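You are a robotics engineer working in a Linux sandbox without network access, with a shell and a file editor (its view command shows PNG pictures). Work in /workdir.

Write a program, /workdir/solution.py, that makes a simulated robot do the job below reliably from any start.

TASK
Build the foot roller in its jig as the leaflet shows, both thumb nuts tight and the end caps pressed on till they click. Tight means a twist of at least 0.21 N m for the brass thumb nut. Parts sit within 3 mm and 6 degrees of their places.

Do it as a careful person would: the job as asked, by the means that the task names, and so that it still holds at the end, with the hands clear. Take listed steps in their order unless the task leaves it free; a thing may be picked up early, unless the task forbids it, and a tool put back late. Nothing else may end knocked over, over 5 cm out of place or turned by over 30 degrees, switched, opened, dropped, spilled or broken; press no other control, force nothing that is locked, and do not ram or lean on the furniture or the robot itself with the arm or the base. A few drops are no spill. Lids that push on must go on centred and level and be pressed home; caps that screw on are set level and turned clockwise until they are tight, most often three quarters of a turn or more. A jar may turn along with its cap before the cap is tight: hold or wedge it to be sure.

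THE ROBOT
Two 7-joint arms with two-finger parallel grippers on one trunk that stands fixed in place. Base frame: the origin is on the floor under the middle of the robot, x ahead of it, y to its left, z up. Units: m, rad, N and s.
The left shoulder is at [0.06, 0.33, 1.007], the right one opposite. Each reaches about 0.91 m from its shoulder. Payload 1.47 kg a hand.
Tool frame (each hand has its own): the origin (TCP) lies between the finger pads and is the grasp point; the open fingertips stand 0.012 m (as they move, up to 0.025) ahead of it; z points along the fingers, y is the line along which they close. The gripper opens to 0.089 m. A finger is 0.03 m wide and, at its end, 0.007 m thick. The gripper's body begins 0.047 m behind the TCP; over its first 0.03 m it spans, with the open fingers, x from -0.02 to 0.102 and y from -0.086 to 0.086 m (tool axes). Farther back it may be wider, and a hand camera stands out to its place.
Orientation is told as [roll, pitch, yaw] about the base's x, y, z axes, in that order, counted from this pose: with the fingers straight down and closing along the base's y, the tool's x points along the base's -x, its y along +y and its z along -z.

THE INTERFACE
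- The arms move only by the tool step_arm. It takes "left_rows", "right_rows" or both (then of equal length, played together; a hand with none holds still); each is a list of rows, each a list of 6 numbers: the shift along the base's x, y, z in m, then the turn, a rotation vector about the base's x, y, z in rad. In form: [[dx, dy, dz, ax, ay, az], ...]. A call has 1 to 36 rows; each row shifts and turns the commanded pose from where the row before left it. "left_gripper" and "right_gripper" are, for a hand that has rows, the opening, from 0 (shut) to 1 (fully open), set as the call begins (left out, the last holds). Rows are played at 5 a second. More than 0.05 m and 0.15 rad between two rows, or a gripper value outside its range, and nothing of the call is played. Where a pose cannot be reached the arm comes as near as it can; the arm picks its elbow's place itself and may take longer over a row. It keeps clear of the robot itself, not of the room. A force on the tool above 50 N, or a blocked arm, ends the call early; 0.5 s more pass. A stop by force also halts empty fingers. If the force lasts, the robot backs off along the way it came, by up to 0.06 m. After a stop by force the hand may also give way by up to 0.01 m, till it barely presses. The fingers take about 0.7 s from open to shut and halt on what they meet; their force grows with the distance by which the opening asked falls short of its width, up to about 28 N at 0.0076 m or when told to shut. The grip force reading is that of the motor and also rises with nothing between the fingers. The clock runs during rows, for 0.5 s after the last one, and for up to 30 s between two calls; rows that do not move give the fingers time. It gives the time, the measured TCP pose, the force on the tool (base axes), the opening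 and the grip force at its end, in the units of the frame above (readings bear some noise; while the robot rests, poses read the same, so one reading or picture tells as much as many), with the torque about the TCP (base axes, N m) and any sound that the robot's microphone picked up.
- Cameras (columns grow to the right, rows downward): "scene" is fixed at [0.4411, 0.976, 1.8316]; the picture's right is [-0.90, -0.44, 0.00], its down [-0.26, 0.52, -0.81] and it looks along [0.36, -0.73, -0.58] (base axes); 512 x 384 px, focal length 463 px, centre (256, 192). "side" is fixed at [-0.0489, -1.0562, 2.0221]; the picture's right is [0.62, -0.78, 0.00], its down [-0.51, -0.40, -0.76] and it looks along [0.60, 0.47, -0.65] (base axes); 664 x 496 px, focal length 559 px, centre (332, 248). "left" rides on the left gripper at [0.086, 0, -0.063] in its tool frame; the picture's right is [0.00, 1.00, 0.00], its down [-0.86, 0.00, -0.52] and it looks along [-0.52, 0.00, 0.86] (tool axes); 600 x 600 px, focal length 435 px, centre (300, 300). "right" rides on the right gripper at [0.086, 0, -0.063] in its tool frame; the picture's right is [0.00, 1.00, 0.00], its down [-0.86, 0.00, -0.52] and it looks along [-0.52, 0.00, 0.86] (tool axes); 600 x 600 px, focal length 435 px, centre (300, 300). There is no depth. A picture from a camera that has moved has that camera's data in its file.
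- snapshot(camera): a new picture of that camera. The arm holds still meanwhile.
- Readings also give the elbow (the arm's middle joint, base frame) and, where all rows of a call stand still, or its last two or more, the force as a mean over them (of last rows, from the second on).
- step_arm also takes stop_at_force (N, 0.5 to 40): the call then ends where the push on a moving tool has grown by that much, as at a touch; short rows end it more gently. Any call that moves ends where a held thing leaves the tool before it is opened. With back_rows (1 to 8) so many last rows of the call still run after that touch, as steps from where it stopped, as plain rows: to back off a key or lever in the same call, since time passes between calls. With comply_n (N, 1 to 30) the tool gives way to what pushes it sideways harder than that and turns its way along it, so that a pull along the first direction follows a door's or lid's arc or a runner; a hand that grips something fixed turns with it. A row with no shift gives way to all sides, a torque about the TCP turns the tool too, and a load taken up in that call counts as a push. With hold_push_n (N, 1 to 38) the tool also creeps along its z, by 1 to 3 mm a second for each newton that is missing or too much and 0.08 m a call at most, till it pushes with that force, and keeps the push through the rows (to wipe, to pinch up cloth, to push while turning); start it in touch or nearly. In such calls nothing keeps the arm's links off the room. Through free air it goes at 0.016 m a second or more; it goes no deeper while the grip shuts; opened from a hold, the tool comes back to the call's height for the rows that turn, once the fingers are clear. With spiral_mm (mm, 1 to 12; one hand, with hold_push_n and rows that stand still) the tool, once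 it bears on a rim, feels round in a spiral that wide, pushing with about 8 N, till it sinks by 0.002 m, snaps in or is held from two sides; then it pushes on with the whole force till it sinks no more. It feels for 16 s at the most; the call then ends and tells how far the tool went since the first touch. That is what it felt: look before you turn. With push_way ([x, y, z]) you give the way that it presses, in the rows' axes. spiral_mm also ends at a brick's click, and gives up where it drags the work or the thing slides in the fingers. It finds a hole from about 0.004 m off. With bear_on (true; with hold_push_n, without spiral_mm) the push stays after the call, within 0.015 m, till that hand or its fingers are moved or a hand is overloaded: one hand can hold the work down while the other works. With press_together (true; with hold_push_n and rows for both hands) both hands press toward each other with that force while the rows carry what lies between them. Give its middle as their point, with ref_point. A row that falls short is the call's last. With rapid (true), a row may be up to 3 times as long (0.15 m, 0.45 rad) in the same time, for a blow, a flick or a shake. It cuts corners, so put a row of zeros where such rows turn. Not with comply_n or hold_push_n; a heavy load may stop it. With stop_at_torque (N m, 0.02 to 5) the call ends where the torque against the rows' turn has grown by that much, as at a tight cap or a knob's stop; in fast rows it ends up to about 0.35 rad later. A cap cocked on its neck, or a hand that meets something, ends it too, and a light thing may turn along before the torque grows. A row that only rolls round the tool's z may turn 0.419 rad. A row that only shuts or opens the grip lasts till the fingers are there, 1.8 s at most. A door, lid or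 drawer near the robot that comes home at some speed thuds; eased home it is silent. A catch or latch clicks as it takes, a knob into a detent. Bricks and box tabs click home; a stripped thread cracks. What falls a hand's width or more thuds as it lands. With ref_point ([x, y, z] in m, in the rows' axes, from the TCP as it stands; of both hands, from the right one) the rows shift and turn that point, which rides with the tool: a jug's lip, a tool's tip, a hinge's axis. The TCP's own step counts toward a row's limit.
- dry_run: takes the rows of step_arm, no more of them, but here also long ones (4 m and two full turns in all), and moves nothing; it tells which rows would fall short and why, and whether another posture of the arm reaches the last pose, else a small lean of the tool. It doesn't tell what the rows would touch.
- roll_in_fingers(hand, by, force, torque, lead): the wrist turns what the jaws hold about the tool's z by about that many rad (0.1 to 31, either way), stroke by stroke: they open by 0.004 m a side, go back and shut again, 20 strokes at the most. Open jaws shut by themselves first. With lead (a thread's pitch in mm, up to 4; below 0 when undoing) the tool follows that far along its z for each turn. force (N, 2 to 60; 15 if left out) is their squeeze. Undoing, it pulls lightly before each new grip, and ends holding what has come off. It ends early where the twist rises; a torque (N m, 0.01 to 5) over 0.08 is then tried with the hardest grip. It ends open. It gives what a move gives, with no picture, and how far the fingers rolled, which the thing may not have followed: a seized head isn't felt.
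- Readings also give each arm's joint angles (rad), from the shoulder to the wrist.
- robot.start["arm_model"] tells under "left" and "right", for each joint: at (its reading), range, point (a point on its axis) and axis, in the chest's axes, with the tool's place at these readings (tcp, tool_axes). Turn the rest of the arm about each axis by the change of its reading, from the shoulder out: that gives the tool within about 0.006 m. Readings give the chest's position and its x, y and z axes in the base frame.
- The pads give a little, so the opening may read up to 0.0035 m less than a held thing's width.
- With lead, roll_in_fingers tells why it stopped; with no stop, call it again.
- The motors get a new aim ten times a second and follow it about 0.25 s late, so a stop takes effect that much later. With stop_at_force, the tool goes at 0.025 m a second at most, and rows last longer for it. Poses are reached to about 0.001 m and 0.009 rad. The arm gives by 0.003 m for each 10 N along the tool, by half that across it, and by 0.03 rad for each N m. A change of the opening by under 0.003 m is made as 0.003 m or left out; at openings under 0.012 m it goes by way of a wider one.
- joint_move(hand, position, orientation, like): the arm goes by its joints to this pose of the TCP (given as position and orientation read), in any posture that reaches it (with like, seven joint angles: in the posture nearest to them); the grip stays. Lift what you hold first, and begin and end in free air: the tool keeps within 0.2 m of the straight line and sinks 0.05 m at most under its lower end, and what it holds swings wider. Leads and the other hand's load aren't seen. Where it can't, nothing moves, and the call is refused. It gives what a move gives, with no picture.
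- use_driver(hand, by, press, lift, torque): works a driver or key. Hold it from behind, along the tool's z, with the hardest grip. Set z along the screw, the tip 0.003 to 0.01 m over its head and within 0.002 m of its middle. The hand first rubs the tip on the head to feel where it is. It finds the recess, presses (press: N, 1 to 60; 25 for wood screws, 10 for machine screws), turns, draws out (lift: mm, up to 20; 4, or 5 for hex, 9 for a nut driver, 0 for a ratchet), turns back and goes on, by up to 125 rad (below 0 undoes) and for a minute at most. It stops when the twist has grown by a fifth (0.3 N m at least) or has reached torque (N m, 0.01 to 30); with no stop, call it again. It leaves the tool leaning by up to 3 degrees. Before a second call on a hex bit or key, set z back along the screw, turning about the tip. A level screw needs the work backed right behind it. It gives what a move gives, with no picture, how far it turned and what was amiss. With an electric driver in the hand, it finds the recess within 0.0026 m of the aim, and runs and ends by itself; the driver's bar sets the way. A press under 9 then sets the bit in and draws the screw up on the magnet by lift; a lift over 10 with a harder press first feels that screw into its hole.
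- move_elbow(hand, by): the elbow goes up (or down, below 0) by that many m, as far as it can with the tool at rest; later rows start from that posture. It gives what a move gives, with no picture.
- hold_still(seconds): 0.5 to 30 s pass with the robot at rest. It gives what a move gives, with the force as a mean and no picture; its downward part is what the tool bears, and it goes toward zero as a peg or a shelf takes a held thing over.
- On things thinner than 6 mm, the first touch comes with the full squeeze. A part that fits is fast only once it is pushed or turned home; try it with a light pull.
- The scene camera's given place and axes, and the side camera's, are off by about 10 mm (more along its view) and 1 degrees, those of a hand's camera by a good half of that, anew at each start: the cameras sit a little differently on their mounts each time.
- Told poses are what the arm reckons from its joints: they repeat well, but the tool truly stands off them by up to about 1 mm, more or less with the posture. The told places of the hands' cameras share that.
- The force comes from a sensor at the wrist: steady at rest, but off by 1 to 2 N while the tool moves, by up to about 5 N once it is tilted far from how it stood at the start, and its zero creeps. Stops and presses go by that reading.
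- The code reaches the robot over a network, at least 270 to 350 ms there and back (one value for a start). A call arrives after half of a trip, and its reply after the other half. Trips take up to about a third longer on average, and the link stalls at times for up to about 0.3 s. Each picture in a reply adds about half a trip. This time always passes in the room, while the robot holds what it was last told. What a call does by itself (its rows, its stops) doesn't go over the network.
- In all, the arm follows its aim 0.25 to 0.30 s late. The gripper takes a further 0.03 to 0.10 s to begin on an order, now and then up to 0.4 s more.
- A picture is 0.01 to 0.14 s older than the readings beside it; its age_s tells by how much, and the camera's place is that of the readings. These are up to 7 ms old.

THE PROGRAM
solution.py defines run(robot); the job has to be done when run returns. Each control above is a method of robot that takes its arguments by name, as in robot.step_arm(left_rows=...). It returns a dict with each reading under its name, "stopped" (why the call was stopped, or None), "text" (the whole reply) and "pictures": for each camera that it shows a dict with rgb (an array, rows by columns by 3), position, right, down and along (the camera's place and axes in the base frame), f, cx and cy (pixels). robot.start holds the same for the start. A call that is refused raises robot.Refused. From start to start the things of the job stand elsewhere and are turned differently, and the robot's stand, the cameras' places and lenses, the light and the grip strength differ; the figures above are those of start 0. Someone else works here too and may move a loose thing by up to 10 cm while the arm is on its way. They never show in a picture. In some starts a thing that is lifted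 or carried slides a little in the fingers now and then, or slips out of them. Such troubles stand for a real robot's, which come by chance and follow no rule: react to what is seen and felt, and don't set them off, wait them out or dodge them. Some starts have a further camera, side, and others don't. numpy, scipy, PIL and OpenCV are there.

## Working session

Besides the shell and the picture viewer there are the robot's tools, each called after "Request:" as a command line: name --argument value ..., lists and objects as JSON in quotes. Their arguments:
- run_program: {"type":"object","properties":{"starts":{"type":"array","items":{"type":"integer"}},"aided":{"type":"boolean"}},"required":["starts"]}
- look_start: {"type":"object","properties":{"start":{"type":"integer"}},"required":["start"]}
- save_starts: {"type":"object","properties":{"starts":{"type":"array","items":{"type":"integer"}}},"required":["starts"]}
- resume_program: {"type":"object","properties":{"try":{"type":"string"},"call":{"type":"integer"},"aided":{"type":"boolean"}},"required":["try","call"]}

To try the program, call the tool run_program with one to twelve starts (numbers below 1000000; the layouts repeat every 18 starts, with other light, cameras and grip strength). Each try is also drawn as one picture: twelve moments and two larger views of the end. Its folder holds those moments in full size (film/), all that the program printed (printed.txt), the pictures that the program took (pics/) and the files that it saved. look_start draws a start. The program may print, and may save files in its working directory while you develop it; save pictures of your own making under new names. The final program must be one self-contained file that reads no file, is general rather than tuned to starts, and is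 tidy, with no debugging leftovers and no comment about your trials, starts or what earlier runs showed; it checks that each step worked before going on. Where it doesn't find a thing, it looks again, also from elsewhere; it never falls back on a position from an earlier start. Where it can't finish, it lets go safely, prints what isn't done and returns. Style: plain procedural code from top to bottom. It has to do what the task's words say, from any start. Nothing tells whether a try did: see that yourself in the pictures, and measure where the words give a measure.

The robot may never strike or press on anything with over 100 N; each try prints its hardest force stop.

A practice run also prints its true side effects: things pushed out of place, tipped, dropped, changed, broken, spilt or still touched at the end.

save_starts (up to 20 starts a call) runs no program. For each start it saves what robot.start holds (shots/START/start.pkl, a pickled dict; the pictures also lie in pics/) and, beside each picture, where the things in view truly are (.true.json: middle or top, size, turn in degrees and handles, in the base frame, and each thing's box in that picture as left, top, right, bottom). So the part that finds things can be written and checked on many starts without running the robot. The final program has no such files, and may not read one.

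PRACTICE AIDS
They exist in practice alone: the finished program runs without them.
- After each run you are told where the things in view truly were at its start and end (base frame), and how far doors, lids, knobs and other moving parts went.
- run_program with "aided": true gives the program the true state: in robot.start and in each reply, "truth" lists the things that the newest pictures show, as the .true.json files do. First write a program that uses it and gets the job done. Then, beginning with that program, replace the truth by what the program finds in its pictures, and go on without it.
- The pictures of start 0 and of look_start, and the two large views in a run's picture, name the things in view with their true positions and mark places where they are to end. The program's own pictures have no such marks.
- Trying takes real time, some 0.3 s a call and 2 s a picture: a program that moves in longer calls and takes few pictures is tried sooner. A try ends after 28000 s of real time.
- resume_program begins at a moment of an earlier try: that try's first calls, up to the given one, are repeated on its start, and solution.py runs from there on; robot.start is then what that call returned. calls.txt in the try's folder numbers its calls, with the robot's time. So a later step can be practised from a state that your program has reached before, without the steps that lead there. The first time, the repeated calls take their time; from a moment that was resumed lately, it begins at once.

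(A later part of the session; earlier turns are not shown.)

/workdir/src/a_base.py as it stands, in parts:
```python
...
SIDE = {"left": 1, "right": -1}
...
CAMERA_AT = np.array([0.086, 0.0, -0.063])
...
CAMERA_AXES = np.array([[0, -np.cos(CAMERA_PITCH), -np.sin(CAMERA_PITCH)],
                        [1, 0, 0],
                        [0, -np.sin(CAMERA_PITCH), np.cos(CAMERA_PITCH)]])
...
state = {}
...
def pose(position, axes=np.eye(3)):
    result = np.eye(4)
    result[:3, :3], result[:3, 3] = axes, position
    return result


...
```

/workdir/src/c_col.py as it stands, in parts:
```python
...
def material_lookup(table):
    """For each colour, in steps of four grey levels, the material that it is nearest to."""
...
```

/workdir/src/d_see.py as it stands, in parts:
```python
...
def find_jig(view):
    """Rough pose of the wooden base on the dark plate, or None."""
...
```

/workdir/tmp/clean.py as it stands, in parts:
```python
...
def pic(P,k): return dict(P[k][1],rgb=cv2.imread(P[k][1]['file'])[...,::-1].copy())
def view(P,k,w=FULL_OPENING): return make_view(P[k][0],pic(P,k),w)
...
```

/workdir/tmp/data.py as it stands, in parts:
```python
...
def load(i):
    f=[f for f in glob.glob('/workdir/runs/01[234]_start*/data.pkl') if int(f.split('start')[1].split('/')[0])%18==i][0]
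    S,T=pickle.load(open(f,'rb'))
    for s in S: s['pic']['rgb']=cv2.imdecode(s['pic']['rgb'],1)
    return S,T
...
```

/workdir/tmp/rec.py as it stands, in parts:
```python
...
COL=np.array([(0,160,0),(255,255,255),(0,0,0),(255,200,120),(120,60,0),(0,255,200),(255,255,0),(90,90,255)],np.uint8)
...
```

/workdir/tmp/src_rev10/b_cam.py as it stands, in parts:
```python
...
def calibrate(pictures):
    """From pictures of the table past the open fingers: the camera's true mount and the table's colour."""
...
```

```bash
cd /workdir/tmp; cat > t75.py <<'EOF'
from clean import *
T=pickle.load(open('tables.pkl','rb')); out=[]
for r in sorted({v[1] for v in T.values()}):
    if int(r[:3])<19 or r[:3] in('024','025','026','027'): continue
    P={}
    for f in sorted(glob.glob(f'/workdir/runs/{r}/pics/*.json'),key=lambda f:int(os.path.basename(f).split('_')[0]))[:12]:
        n,h=os.path.basename(f)[:-5].split('_')[:2]
        if h in SIDE and int(n):
            p={k:np.array(v) if isinstance(v,list) else v for k,v in json.load(open(f)).items()}; p['file']=f[:-4]+'png'; P[len(P)]=(h,p)
    Q=[]
    for h,ks in (('right',(0,1,2)),('left',(3,4,5))):
        m,t,q=calibrate([pic(P,k) for k in ks]); Q.append(q); state[h]={'mount':m,'lookup':material_lookup(t),'table':t,'tool from camera':np.linalg.inv(pose(CAMERA_AT,CAMERA_AXES))}
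    V=[view(P,k) for k in range(6)]
    out.append((r,Q,[{k:v[k] for k in('camera','focal','material')} for v in V],[P[k][1]['file'] for k in range(6)]))
pickle.dump(out,open('surveys.pkl','wb'))
EOF
python t75.py; cat > t76.py <<'EOF'
from clean import *
import collections
out=pickle.load(open('surveys.pkl','rb')); N=collections.Counter(); I=[]; sp=[]
for r,Q,V,F in out:
    J=[find_jig(v) for v in V]; n=sum(j is not None for j in J); N[n]+=1
    for j in J:
        if j is not None: sp.append([*(((j[:2,3]-[.58,0]+.025)%.05)-.025)*1000,np.degrees(np.arctan2(j[1,0],j[0,0]))-90])
    if J[2] is None or n<2:
        print(r,''.join('-x'[j is not None] for j in J),end='; ')
        k=2 if J[2] is None else 5
        I.append(np.vstack([cv2.resize(i[:400],(300,200)) for i in (cv2.imread(F[k]),COL[V[k]['material']][...,::-1])]))
print('\n',N,'lowest quality',np.sort([q for o in out for q in o[1]])[:5].round(2),'errors',np.abs(sp).max(0),np.std(sp,0))
if I: cv2.imwrite('a.png',np.hstack(I[:4]))
EOF
python t76.py
```

```text
021_start108 -----x; 021_start109 ------; 021_start113 ----x-; 021_start116 -----x; 022_start131 ------; 022_start134 ------; 023_start141 --x---; 023_start149 ------; 028_start152 --x---; 028_start159 ------; 028_start162 --x---; 028_start163 ------; 031_start167 ------; 036_start177 ------; 036_start180 ------; 036_start181 -----x; 036_start185 ------; 037_start188 ------; 037_start195 --x---; 037_start198 --x---; 037_start199 -----x; 
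 Counter({3: 37, 2: 23, 0: 11, 1: 10}) lowest quality [0.55 0.57 0.59 0.59 0.6 ] errors [10.5   16.5    4.597] [2.34  7.37  0.616]
```

View /workdir/tmp/a.png

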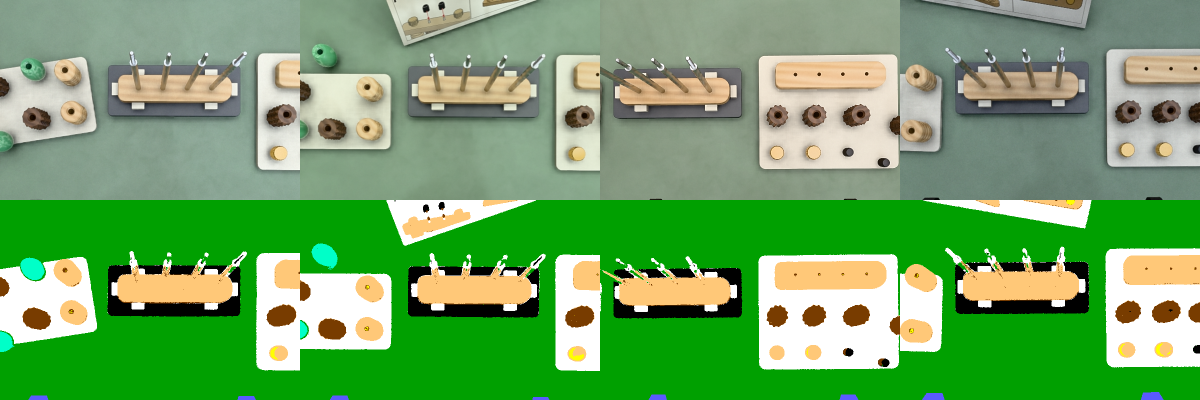

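```bash
cd /workdir && wc -l src/*.py && cat src/d_see.py && cat tmp/t76.py
```

```text
  143 src/a_base.py
   86 src/b_cam.py
   30 src/c_col.py
  210 src/d_see.py
  144 src/e_fit.py
  206 src/f_plan.py
  181 src/g_arm.py
  517 src/h_job.py
   85 src/z_dev.py
 1602 total


def hand_boxes(opening):
    """One half (y >= 0) of the hand as boxes in the tool frame: low corners, high corners."""
    pad, tip = opening / 2, fingertip_z(opening)
    boxes = np.array([[(-0.0150, pad, tip - 0.038), (0.0160, pad + 0.007, tip)],
                      [(-0.0085, pad, tip - 0.040), (0.0085, pad + 0.014, tip - 0.018)],
                      [(-0.0130, pad - 0.006, -0.047), (0.0130, pad + 0.034, tip - 0.036)],
                      [(-0.0200, 0, -0.080), (0.0400, 0.080, -0.047)],
                      [(0, 0, -0.120), (0.1100, 0.050, -0.047)],
                      [(-0.0450, 0, -0.300), (0.0450, 0.050, -0.075)]])
    return boxes[:, 0], boxes[:, 1]


def corners(low, high):
    """The eight corners of each box."""
    return np.where(np.indices((2, 2, 2)).reshape(3, -1).T, high[:, None], low[:, None])


def glare(material, rgb):
    """The pixels of wood and brass that are overexposed to white; they lie within those parts' darker rims."""
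    enclosed = binary_fill_holes(cv2.dilate(made_of(material, "ribbed", "brass"), disc(8))).astype(np.uint8)
    return (cv2.erode(enclosed, disc(8), borderValue=0) > 0) & (rgb[..., :2].min(2) > 248)


def make_view(hand, picture, opening):
    """A picture with its true camera pose and each pixel's material (-1 where a finger hides it)."""
    mount, lookup = state[hand]["mount"], state[hand]["lookup"]
    smooth = cv2.GaussianBlur(picture["rgb"], (0, 0), 0.8)
    material = lookup[tuple(np.moveaxis(smooth // 4, 2, 0))].astype(np.int8)
    if state[hand]["table"][2] > GLARING_BLUE:
        material[glare(material, smooth)] = MATERIALS.index("ribbed")
    for box in corners(*hand_boxes(opening))[:3]:
        for side in (1, -1):
            pixels = project(mount, picture["f"], box * [1, side, 1])
            cv2.fillConvexPoly(material, cv2.convexHull(np.round(pixels).astype(np.int32)), -1)
    contrast = np.sqrt(sum((slope ** 2).sum(2) for slope in np.gradient(smooth.astype(np.float32), axis=(0, 1))))
    return {"camera": told_camera(picture) @ state[hand]["tool from camera"] @ mount, "focal": picture["f"],
            "material": material, "contrast": contrast, "light": np.log(smooth.mean(2) + 20)}


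def made_of(material, *names):
    return np.isin(material, [MATERIALS.index(name) for name in names]).astype(np.uint8)


def disc(radius):
    return cv2.getStructuringElement(cv2.MORPH_ELLIPSE, (2 * radius + 1, 2 * radius + 1))


# ---------------------------------------------------------------- finding things on the table

def plan_view(view, z):
    """The view's materials laid out on a level plane, a millimetre to a cell (-1 where unseen)."""
    camera, focal = view["camera"], view["focal"]
    cell_to_ray = np.c_[[0, 0.001, 0], [0.001, 0, 0], np.r_[MAP_CORNER, z] - camera[:3, 3]]
    lens = np.array([[focal, 0, 299.5], [0, focal, 299.5], [0, 0, 1]])
    return cv2.warpPerspective(view["material"].astype(np.int16), lens @ camera[:3, :3].T @ cell_to_ray,
                               MAP_SHAPE[::-1], flags=cv2.INTER_NEAREST | cv2.WARP_INVERSE_MAP, borderValue=-1)


def patches(mask, least=1, most=np.inf):
    """The places (x, y) of the cells of each connected patch of a map."""
    _, labels, boxes, _ = cv2.connectedComponentsWithStats(mask.astype(np.uint8))
    return [MAP_CORNER + 0.001 * (np.argwhere(labels[top:top + rows, left:left + columns] == k) + [top, left])
            for k, (left, top, columns, rows, area) in enumerate(boxes) if k and least <= area <= most]


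def cell(places):
    """Index of the map cells at these places."""
    index = np.round((np.asarray(places)[..., :2] - MAP_CORNER) * 1000).astype(int)
    return tuple(np.moveaxis(np.clip(index, 0, np.array(MAP_SHAPE) - 1), -1, 0))


def fill(grid, places, value):
    """Sets the cells of a map within the hull of these places."""
    cv2.fillConvexPoly(grid, cv2.convexHull(np.stack(cell(places)[::-1], 1).astype(np.int32)), value)


def middle_and_extent(places):
    """A patch's middle, length, width and the heading of its length."""
    middle, (length, width), degrees = cv2.minAreaRect(places.astype(np.float32))
    return np.array(middle), max(length, width), min(length, width), np.radians(degrees + 90 * (width > length))


def find_jig(view):
    """Rough pose of the wooden base on the dark plate, or None."""
    plan = plan_view(view, BASE_Z)
    wood = cv2.morphologyEx(made_of(plan, "ribbed"), cv2.MORPH_OPEN, disc(2))
    for places in patches(cv2.morphologyEx(wood, cv2.MORPH_CLOSE, disc(6)), 6000):
        middle, length, width, heading = middle_and_extent(places)
        jig = pose(np.r_[middle, 0], turn(UP * (heading % np.pi)))
        border = [[x, y, 0] for x in np.linspace(-0.1, 0.1, 21) for y in (-0.042, 0.042)]
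        if 0.19 < length < 0.26 and width < 0.08 and made_of(plan, "black")[cell(apply(jig, border))].mean() > 0.4:
            return jig
    return None


def extend_maps(view):
    """Notes what the view shows of the table, the trays and the leaflet that stands behind the jig."""
    plan = plan_view(view, TRAY_Z)
    green = patches(cv2.erode(made_of(plan, "table"), disc(5)), 8000)
    if green:
        fill(state["table"], np.vstack(green + patches(state["table"])), 1)
    for places in patches(cv2.morphologyEx(made_of(plan, "white"), cv2.MORPH_OPEN, disc(2)), 800):
        if state["table"][cell(places)].any() and places[:, 0].max() > state["jig"][0, 3] + 0.17:
            fill(state["leaflet"], places, 1)
        elif state["table"][cell(places)].mean() > 0.5:
            fill(state["tray"], places, 1)


def jig_solids():
    """Corner points of the jig's plate, its blocks, the base, the rods and each part that is built in."""
    starts, ends, halves, tops = np.transpose(JIG_BOXES)
    boxes = corners(np.c_[starts, -halves, np.full_like(tops, TABLE_Z)], np.c_[ends, halves, tops])
    rods = [np.vstack([ring(radius, BASE_Z), ring(radius, top)]) + [x, 0, 0]
            for x, tip in zip(ROD_OFFSETS, TIP_Z) for radius, top in ((0.0045, SHOULDER_Z), (0.003, tip))]
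    built = [apply(seat(*entry), outer_points(entry[0])) for entry in state["built"]]
    return [apply(at_height(state["jig"], 0), points) for points in list(boxes) + rods] + built


def seat(kind, rod, z):
    """The pose of a part on a rod (the bar: on all of them) with its middle at that height."""
    return state["jig"] @ pose([0 if kind == "bar" else ROD_OFFSETS[rod], 0, z])


def masked(view, solids):
    """The view with the material -2 wherever these solids show."""
    material = view["material"].copy()
    for points in solids:
        pixels = np.clip(pixels_of(view, points), -9999, 9999)
        cv2.fillConvexPoly(material, cv2.convexHull(pixels.astype(np.int32)), -2)
    return dict(view, material=material)


def distance_inside(mask):
    return cv2.distanceTransform(mask.astype(np.uint8), cv2.DIST_L2, 5) / 1000


def open_table():
    """The map cells where a loose part may lie."""
    return state["table"] > cv2.dilate(state["leaflet"], disc(5))


def find_bar(view):
    """Rough pose of the side bar, known by its row of four dark holes, or None."""
    camera, z = view["camera"], TRAY_Z + 2 * SIZE["bar"][1]
    width = HOLE["bar"][0] * view["focal"] / (camera[2, 3] - z)
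    light = cv2.GaussianBlur(view["light"], (0, 0), width / 3)
    rows, columns = np.nonzero((light == cv2.erode(light, disc(6))) & (masked(view, jig_solids())["material"] >= 0))
    pixels = np.c_[columns, rows]
    around = sample(light, pixels[:, None] + ring(2.2 * width, 0)[:, :2])
    pixels = pixels[(around.min(1) - light[rows, columns] > 0.25) & (np.ptp(around, axis=1) < 0.2)]
    rays = np.c_[(pixels - 299.5) / view["focal"], np.ones(len(pixels))] @ camera[:3, :3].T
    spots = camera[:3, 3] + rays * (z - camera[2, 3]) / rays[:, 2:]
    for first, last in combinations(spots[open_table()[cell(spots)]], 2):
        x, y, _ = last - first
        frame = pose((first + last) / 2, turn(UP * np.arctan2(y, x)))
        if cKDTree(spots).query(apply(frame, np.outer(ROD_OFFSETS, [1, 0, 0])))[0].max() < 0.004:
            return shifted(frame, -SIZE["bar"][1] * UP)
    return None


def find_parts(view):
    """Loose parts in a view as (kind, rough pose). A black cap cannot be told from the jig's plate."""
    wanted, by_plate = open_table().astype(np.uint8), cv2.dilate(state["plate"], disc(10))
    found = []
    if (bar := find_bar(view)) is not None:
        found.append(("bar", bar))
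        fill(wanted, apply(bar, outer_points("bar")), 0)
    for kind, (least, most) in HALF_WIDTH_SEEN.items():
        radius, half_height = SIZE[kind]
        plan = plan_view(masked(view, jig_solids()[0 if kind == "cap" else 4:]), TRAY_Z + 1.15 * half_height)
        margin = distance_inside((plan >= 0) | (plan == -2) & (kind in ROLLERS or by_plate))
        mask = cv2.morphologyEx(made_of(plan, *MADE_OF[kind]), cv2.MORPH_OPEN, disc(1))
        mask = cv2.morphologyEx(mask, cv2.MORPH_CLOSE, disc(3))
        for hole in patches(1 - mask, most=300):
            mask[cell(hole)] = 1
        depth, ground = distance_inside(mask), made_of(plan, "table", "white") | state["plate"]
        for core in patches(depth > 0.75 * least, 4, 9000):
            middle, length, _, _ = middle_and_extent(core)
            if (length < 2.2 * radius and least < depth[cell(core)].max() < most and wanted[cell(middle)]
                    and margin[cell(core)].min() > 0.75 * least + 0.004
                    and ground[cell(middle + ring(1.5 * radius, 0)[:, :2])].mean() > 0.3
                    and all(np.linalg.norm(middle - other[:2, 3]) > 0.02 for _, other in found)):
                found.append((kind, pose(np.r_[middle, TRAY_Z + half_height])))
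    return found


def find_cap_on_plate(view):
    """Rough pose of a cap that shows as a dark spot on the front of the jig's plate, or None."""
    spots = np.mgrid[-0.14:0.14:0.001, 0.015:0.06:0.001, 0:1][..., 0].transpose(1, 2, 0)
    spots = apply(at_height(state["jig"], PLATE_Z + SIZE["cap"][1]), spots)
    pixels = pixels_of(view, spots)
    light = sample(view["light"], pixels)
    black = sample(made_of(masked(view, jig_solids()[1:])["material"], *MADE_OF["cap"]).astype(float), pixels)
    around = gaussian_filter1d(light * black, 25, axis=0) / (gaussian_filter1d(black, 25, axis=0) + 1e-9)
    darkness = cv2.filter2D((around - light) * black, -1, disc(10) / disc(10).sum(), borderType=cv2.BORDER_CONSTANT)
    darkest = spots[np.unravel_index(darkness.argmax(), darkness.shape)]
    return resting("cap", darkest, np.eye(3)) if darkness.max() > 0.1 else None


def update_loose_parts(view):
    """Brings the list of loose parts up to date with what a view shows."""
    found = find_parts(view)
    margin = distance_inside(plan_view(masked(view, jig_solids()), TRAY_Z + 0.01) >= 0)
    for kind, frame in state["loose"]:
        hidden = margin[cell(apply(frame, outer_points(kind)))].min() < 0.022
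        if hidden and all(np.linalg.norm(frame[:2, 3] - other[:2, 3]) > 0.022 for _, other in found):
            found.append((kind, frame))
    state["loose"] = found
from clean import *
import collections
out=pickle.load(open('surveys.pkl','rb')); N=collections.Counter(); I=[]; sp=[]
for r,Q,V,F in out:
    J=[find_jig(v) for v in V]; n=sum(j is not None for j in J); N[n]+=1
    for j in J:
        if j is not None: sp.append([*(((j[:2,3]-[.58,0]+.025)%.05)-.025)*1000,np.degrees(np.arctan2(j[1,0],j[0,0]))-90])
    if J[2] is None or n<2:
        print(r,''.join('-x'[j is not None] for j in J),end='; ')
        k=2 if J[2] is None else 5
        I.append(np.vstack([cv2.resize(i[:400],(300,200)) for i in (cv2.imread(F[k]),COL[V[k]['material']][...,::-1])]))
print('\n',N,'lowest quality',np.sort([q for o in out for q in o[1]])[:5].round(2),'errors',np.abs(sp).max(0),np.std(sp,0))
if I: cv2.imwrite('a.png',np.hstack(I[:4]))
```

```bash
cd /workdir && cat src/a_base.py src/b_cam.py src/c_col.py
```

```text
"""Builds the foot roller: three layers of rollers, the side bar, two thumb nuts, two end caps.

Each part is found and measured with the hand cameras, picked up, measured again in the hand,
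put in its place under force control and checked there. Units: m, rad, N; base frame unless noted.
"""
from itertools import combinations, product

import cv2
import numpy as np
from scipy.ndimage import binary_fill_holes, gaussian_filter1d, map_coordinates, maximum_filter1d
from scipy.optimize import least_squares
from scipy.spatial import cKDTree
from scipy.spatial.transform import Rotation

# ---------------------------------------------------------------- the robot and the kit

UP = np.array([0.0, 0.0, 1.0])
SIDE = {"left": 1, "right": -1}
TOOL_DOWN = np.diag([-1.0, 1.0, -1.0])
UPSIDE_DOWN = np.diag([1.0, -1.0, -1.0, 1.0])
FULL_OPENING = 0.089
CAMERA_AT = np.array([0.086, 0.0, -0.063])
CAMERA_PITCH = 0.5435
CAMERA_AXES = np.array([[0, -np.cos(CAMERA_PITCH), -np.sin(CAMERA_PITCH)],
                        [1, 0, 0],
                        [0, -np.sin(CAMERA_PITCH), np.cos(CAMERA_PITCH)]])

TABLE_Z, TRAY_Z, PLATE_Z, BLOCK_Z, BASE_Z, SHOULDER_Z, BAR_TOP_Z = 0.740, 0.749, 0.752, 0.763, 0.768, 0.885, 0.901
VIEW_Z, CLOSE_VIEW_Z = 0.995, 0.85
# A move by the joints may sink by 0.05 m; from this height the hand still clears the nuts on their rods.
CLEAR_Z = 0.998
ROD_OFFSETS = (0.069, 0.023, -0.023, -0.069)
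TIP_Z = (0.913, 0.9105, 0.9105, 0.913)
TIP_RADII = (0.0021, 0.00195, 0.00195, 0.0021)
# The jig's plate, its three pairs of blocks and the base, in the jig's axes: from x, to x, half the width, top.
JIG_BOXES = ((-0.131, 0.131, 0.052, PLATE_Z), (-0.082, -0.056, 0.039, BLOCK_Z), (0.056, 0.082, 0.039, BLOCK_Z),
             (-0.121, 0.121, 0.013, BLOCK_Z), (-0.109, 0.109, 0.0265, BASE_Z))
ROLLERS = ("ribbed", "studded", "jade")
LAYERS = (("ribbed", "studded", "studded", "ribbed"),
          ("studded", "jade", "jade", "studded"),
          ("ribbed", "studded", "studded", "ribbed"))
KIT = {"ribbed": 4, "studded": 6, "jade": 2, "bar": 1, "nut": 2, "cap": 2}
NAMES = {"ribbed": "ribbed roller", "studded": "studded roller", "jade": "jade roller",
         "bar": "side bar", "nut": "thumb nut", "cap": "end cap"}

# Half the width and half the height of each part, and the materials that it may look like.
SIZE = {"bar": (0.025, 0.008), "ribbed": (0.02, 0.019), "studded": (0.02, 0.019), "jade": (0.02, 0.019),
        "nut": (0.014, 0.0095), "cap": (0.009, 0.008)}
MADE_OF = {"bar": ["ribbed"], "ribbed": ["ribbed"], "studded": ["studded"], "jade": ["jade"],
           "nut": ["brass", "ribbed"], "cap": ["black", "studded"]}
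HALF_WIDTH_SEEN = {"ribbed": (0.0165, 0.026), "studded": (0.015, 0.026), "jade": (0.015, 0.026),
                   "nut": (0.008, 0.0165), "cap": (0.006, 0.0125)}
# Outlines: (radius, height) of the round parts; (end, corner radius) and (inset, height) of the bar.
PROFILE = {"ribbed": [(0.018, -0.019), (0.0197, -0.0165), (0.0197, 0.0165), (0.018, 0.019)],
           "studded": [(0.0175, -0.019), (0.0193, -0.015), (0.0193, 0.015), (0.0175, 0.019)],
           "jade": [(0.0194 - 17 * z ** 2, z) for z in np.linspace(-0.019, 0.019, 9)],
           "nut": [(0.0085, -0.0095), (0.0137, -0.003), (0.0137, 0.008), (0.0125, 0.0095)],
           "cap": [(0.0087, -0.008), (0.0087, 0.004), (0.0063, 0.008)]}
HOLE = {"ribbed": (0.0055, 0.0165), "studded": (0.0055, 0.0165), "jade": (0.0055, 0.0165), "bar": (0.0035, 0.008)}
BAR_CORNERS = ((1, 0.012), (-1, 0.02))
BAR_EDGE = ((0.003, -0.008), (0, -0.006), (0, 0.006), (0.003, 0.008))
# The tilts from upright at which a small part can come to rest on its side.
LYING_TILTS = {"nut": (0.8, np.pi / 2), "cap": (np.pi / 2, 2.22)}
LONGEST_STRETCH = 0.638
PICK_SPARE, PLACE_SPARE = 0.016, 0.008
RESTING_OFFSETS = ((-0.125, 0), (-0.165, 0), (-0.125, 0.06), (-0.125, -0.06), (-0.165, 0.06), (-0.165, -0.06))
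# Height of a part's middle when it is let go on its rod.
RELEASE_Z = {"ribbed": 0.895, "studded": 0.895, "jade": 0.895, "bar": 0.893, "nut": 0.916, "cap": 0.910}
SEARCH_OFFSETS = [(0, 0, 0)] + [(radius * np.cos(angle), radius * np.sin(angle), 0)
                                for radius, first in ((0.0012, 0), (0.0022, 30))
                                for angle in np.radians(np.add([180, 120, 240, 60, 300, 0], first))]
SURVEY_Y = {"right": (-0.55, -0.35, -0.15), "left": (0.35, 0.15, -0.02)}
SURVEY_SHIFTS = ((0, 0, 0), (-0.1, 0.04, 0.03), (0.06, -0.05, 0.0))
# How far back from a part the hand stands to look at it, and how far it turns aside.
VIEWPOINTS = ((0.09, 0), (0.12, 0.3), (0.06, -0.3))
NUT_OPENING, STROKE, WANTED_TORQUE, LEAST_TORQUE = 0.036, 0.785, 0.28, 0.24
MAP_CORNER, MAP_SHAPE = np.array([0.25, -0.9]), (850, 1700)

state = {}


# ---------------------------------------------------------------- geometry

def turn(vector):
    return Rotation.from_rotvec(vector).as_matrix()


def pose(position, axes=np.eye(3)):
    result = np.eye(4)
    result[:3, :3], result[:3, 3] = axes, position
    return result


def shifted(frame, by):
    return pose(frame[:3, 3] + by, frame[:3, :3])


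def at_height(frame, z):
    return shifted(frame, UP * (z - frame[2, 3]))


def apply(frame, points):
    return points @ frame[:3, :3].T + frame[:3, 3]


def rotation_between(start, end):
    return Rotation.from_matrix(end[:3, :3] @ start[:3, :3].T).as_rotvec()


def swung(frame, about, angle):
    """A pose turned about the upright through a point."""
    return pose(about) @ pose(np.zeros(3), turn(UP * angle)) @ pose(-about) @ frame


def unit(vectors):
    return vectors / np.linalg.norm(vectors, axis=-1, keepdims=True)


def lean(heading, tilt):
    """Tool axes with the fingers tilted from straight down toward a heading, camera on that side."""
    return Rotation.from_euler("ZYZ", [heading, -tilt, np.pi]).as_matrix() @ TOOL_DOWN


def ring(radius, z, count=36):
    angles = np.linspace(0, 2 * np.pi, count, endpoint=False)
    return np.c_[radius * np.cos(angles), radius * np.sin(angles), np.full(count, z)]


def robust_step(gaps, values, tolerance):
    """Improves values (each expected within about 1 of zero) so that the gaps close; outliers count little."""
    now = gaps(values) / tolerance
    slopes = np.stack([(gaps(values + 0.01 * axis) / tolerance - now) / 0.01 for axis in np.eye(len(values))], 1)
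    step = np.zeros(len(values))
    for _ in range(6):
        weighted = slopes.T / (1 + (now + slopes @ step) ** 2)
        step = -np.linalg.solve(weighted @ slopes + 0.1 * np.eye(len(values)), weighted @ now + 0.1 * values)
    return values + step


def fingertip_z(opening):
    """How far the fingertips stand ahead of the TCP; the fingers swing on 55 mm links."""
    return np.sqrt(0.055 ** 2 - (opening / 2 - 0.009) ** 2) - 0.0299


# ---------------------------------------------------------------- hand cameras

def told_camera(picture):
    return pose(picture["position"], np.c_[picture["right"], picture["down"], picture["along"]])


def project(camera, focal, points):
    seen = (points - camera[:3, 3]) @ camera[:3, :3]
    return seen[..., :2] / np.maximum(seen[..., 2:], 1e-3) * focal + 299.5


def pixels_of(view, points):
    return project(view["camera"], view["focal"], points)


def sample(image, pixels):
    return map_coordinates(image, [pixels[..., 1], pixels[..., 0]], order=1, mode="nearest")


def steps_along(image, pixels, normals, reach):
    """Offsets along each normal, and how steeply the image rises there."""
    offsets = np.arange(-reach - 3, reach + 3.1, 0.5)
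    profiles = sample(image, pixels[:, None] + offsets[:, None] * normals[:, None])
    return offsets[6:-6], 2 * gaussian_filter1d(profiles, 2, axis=1, order=1)[:, 6:-6]


def peaks(offsets, scores):
    """Where each row of scores is highest, to a fraction of a step, and how high."""
    best = np.clip(scores.argmax(1), 1, len(offsets) - 2)
    before, top, after = (scores[np.arange(len(scores)), best + k] for k in (-1, 0, 1))
    fraction = np.clip(0.5 * (before - after) / np.minimum(before - 2 * top + after, -1e-9), -1, 1)
    return offsets[best] + 0.5 * fraction, top


def finger_outline():
    """Points on the outline of the open fingers, and a step along it from each (tool frame)."""
    lines = [((0.0157, 0.0035, -0.0027), (0.0157, 0.0065, -0.0027), 8),
             ((0.0157, 0.0068, -0.004), (0.0157, 0.0068, -0.015), 16),
             ((0.0074, 0.0140, -0.023), (0.0074, 0.0140, -0.034), 16),
             ((-0.011, 0, -0.0015), (0.011, 0, -0.0015), 24),
             ((-0.0147, 0, -0.030), (-0.0147, 0, -0.007), 24)]
    points = np.vstack([np.linspace(a, b, n) for a, b, n in lines])
    points += [0, FULL_OPENING / 2, fingertip_z(FULL_OPENING)]
    steps = np.vstack([np.tile(unit(np.subtract(b, a)), (n, 1)) for a, b, n in lines]) * 1e-4
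    return np.vstack([points, points * [1, -1, 1]]), np.vstack([steps, steps * [-1, 1, -1]])


def calibrate(pictures):
    """From pictures of the table past the open fingers: the camera's true mount and the table's colour."""
    colours = np.vstack([p["rgb"][::4, ::4].reshape(-1, 3) for p in pictures]).astype(float)
    greenness = (2 * colours[:, 1] - colours[:, 0] - colours[:, 2]) / (colours.sum(1) + 150)
    low, high = np.percentile(greenness, [60, 92])
    table = np.median(colours[(greenness >= low) & (greenness <= high)], axis=0)

    grey = np.percentile([p["rgb"].mean(2) for p in pictures], 65, axis=0) / table.mean()
    grey, focal = np.minimum(grey, 0.8), pictures[0]["f"]
    points, steps = finger_outline()

    def mount(error):
        return pose(CAMERA_AT + CAMERA_AXES @ error[:3], CAMERA_AXES @ turn(error[3:6]))

    def outline(error):
        pixels = project(mount(error), focal, points)
        along = unit(project(mount(error), focal, points + steps) - pixels)
        return pixels, along[:, ::-1] * [1, -1]

    def contrast(error):
        pixels, normals = outline(error)
        return np.mean(sample(grey, pixels + 5 * normals) - sample(grey, pixels - 5 * normals))

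    lateral = np.arange(-0.012, 0.0121, 0.0015)
    error = max((np.array([x, y, z, 0, 0, 0, 0.3]) for x in lateral for y in lateral
                 for z in np.arange(-0.024, 0.025, 0.004)), key=contrast)
    for reach in (10, 6, 3, 2, 2):
        pixels, normals = outline(error)
        offsets, strength = peaks(*steps_along(grey, pixels, normals, reach))
        edges = pixels + offsets[:, None] * normals
        good = (strength > 0.03) & (pixels.min(1) > 6) & (pixels.max(1) < 593)

        def misfit(trial):
            apart = ((project(mount(trial), focal, points) - edges) * normals).sum(1) + trial[6]
            return np.r_[apart[good], trial[3:6] / 0.004, trial[6] / 0.5]

        error = least_squares(misfit, error, loss="soft_l1", f_scale=reach / 10, x_scale="jac").x
    return mount(error), table, np.mean(np.abs(misfit(error)) < 0.7) * good.mean()


# Shades of each material, dark to bright, as multiples of the table's colour.
PALETTE = {
    "table": [(0.45, 0.47, 0.45), (1.0, 1.0, 1.0), (1.16, 1.16, 1.17), (1.25, 1.25, 1.26)],
    "white": [(0.85, 0.72, 0.78), (1.17, 0.99, 1.08), (1.93, 1.6, 1.8)],
    "black": [(0.03, 0.03, 0.03), (0.17, 0.14, 0.18), (0.43, 0.38, 0.45), (0.72, 0.62, 0.72)],
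    "ribbed": [(0.8, 0.53, 0.34), (1.26, 0.88, 0.73), (1.51, 1.1, 0.96), (1.96, 1.44, 1.31), (2.0, 1.55, 1.52),
               (1.22, 0.93, 0.89)],
    "studded": [(0.22, 0.12, 0.03), (0.4, 0.21, 0.08), (0.54, 0.32, 0.22), (0.73, 0.48, 0.45), (1.08, 0.76, 0.74)],
    "jade": [(0.08, 0.26, 0.13), (0.4, 0.68, 0.51), (0.71, 1.03, 0.86), (1.1, 1.38, 1.26)],
    "brass": [(0.61, 0.4, 0.06), (0.77, 0.51, 0.12), (1.07, 0.73, 0.31), (1.47, 1.04, 0.66), (2.1, 1.43, 0.85)],
}
MATERIALS = list(PALETTE)
# Where the table shows more blue than this, the camera overexposes pale wood.
GLARING_BLUE = 175


def material_lookup(table):
    """For each colour, in steps of four grey levels, the material that it is nearest to."""
    def tone(rgb):
        logs = np.log(rgb + 15)
        return np.c_[logs[:, 0] - logs[:, 1], logs[:, 2] - logs[:, 1], 0.25 * logs[:, 1]]

    lines = [np.vstack([np.linspace(a, b, 30) for a, b in zip(line, line[1:])]) for line in PALETTE.values()]
    labels = np.repeat(np.arange(len(lines), dtype=np.uint8), [len(line) for line in lines])
    shades = np.minimum(np.vstack(lines) * table, 255)
    distinct = (labels == MATERIALS.index("white")) | (shades[:, 0] < 246) | (shades[:, 2] < 215)
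    colours = np.indices((64, 64, 64)).reshape(3, -1).T * 4 + 1.5
    return labels[distinct][cKDTree(tone(shades[distinct])).query(tone(colours))[1]].reshape(64, 64, 64)
```

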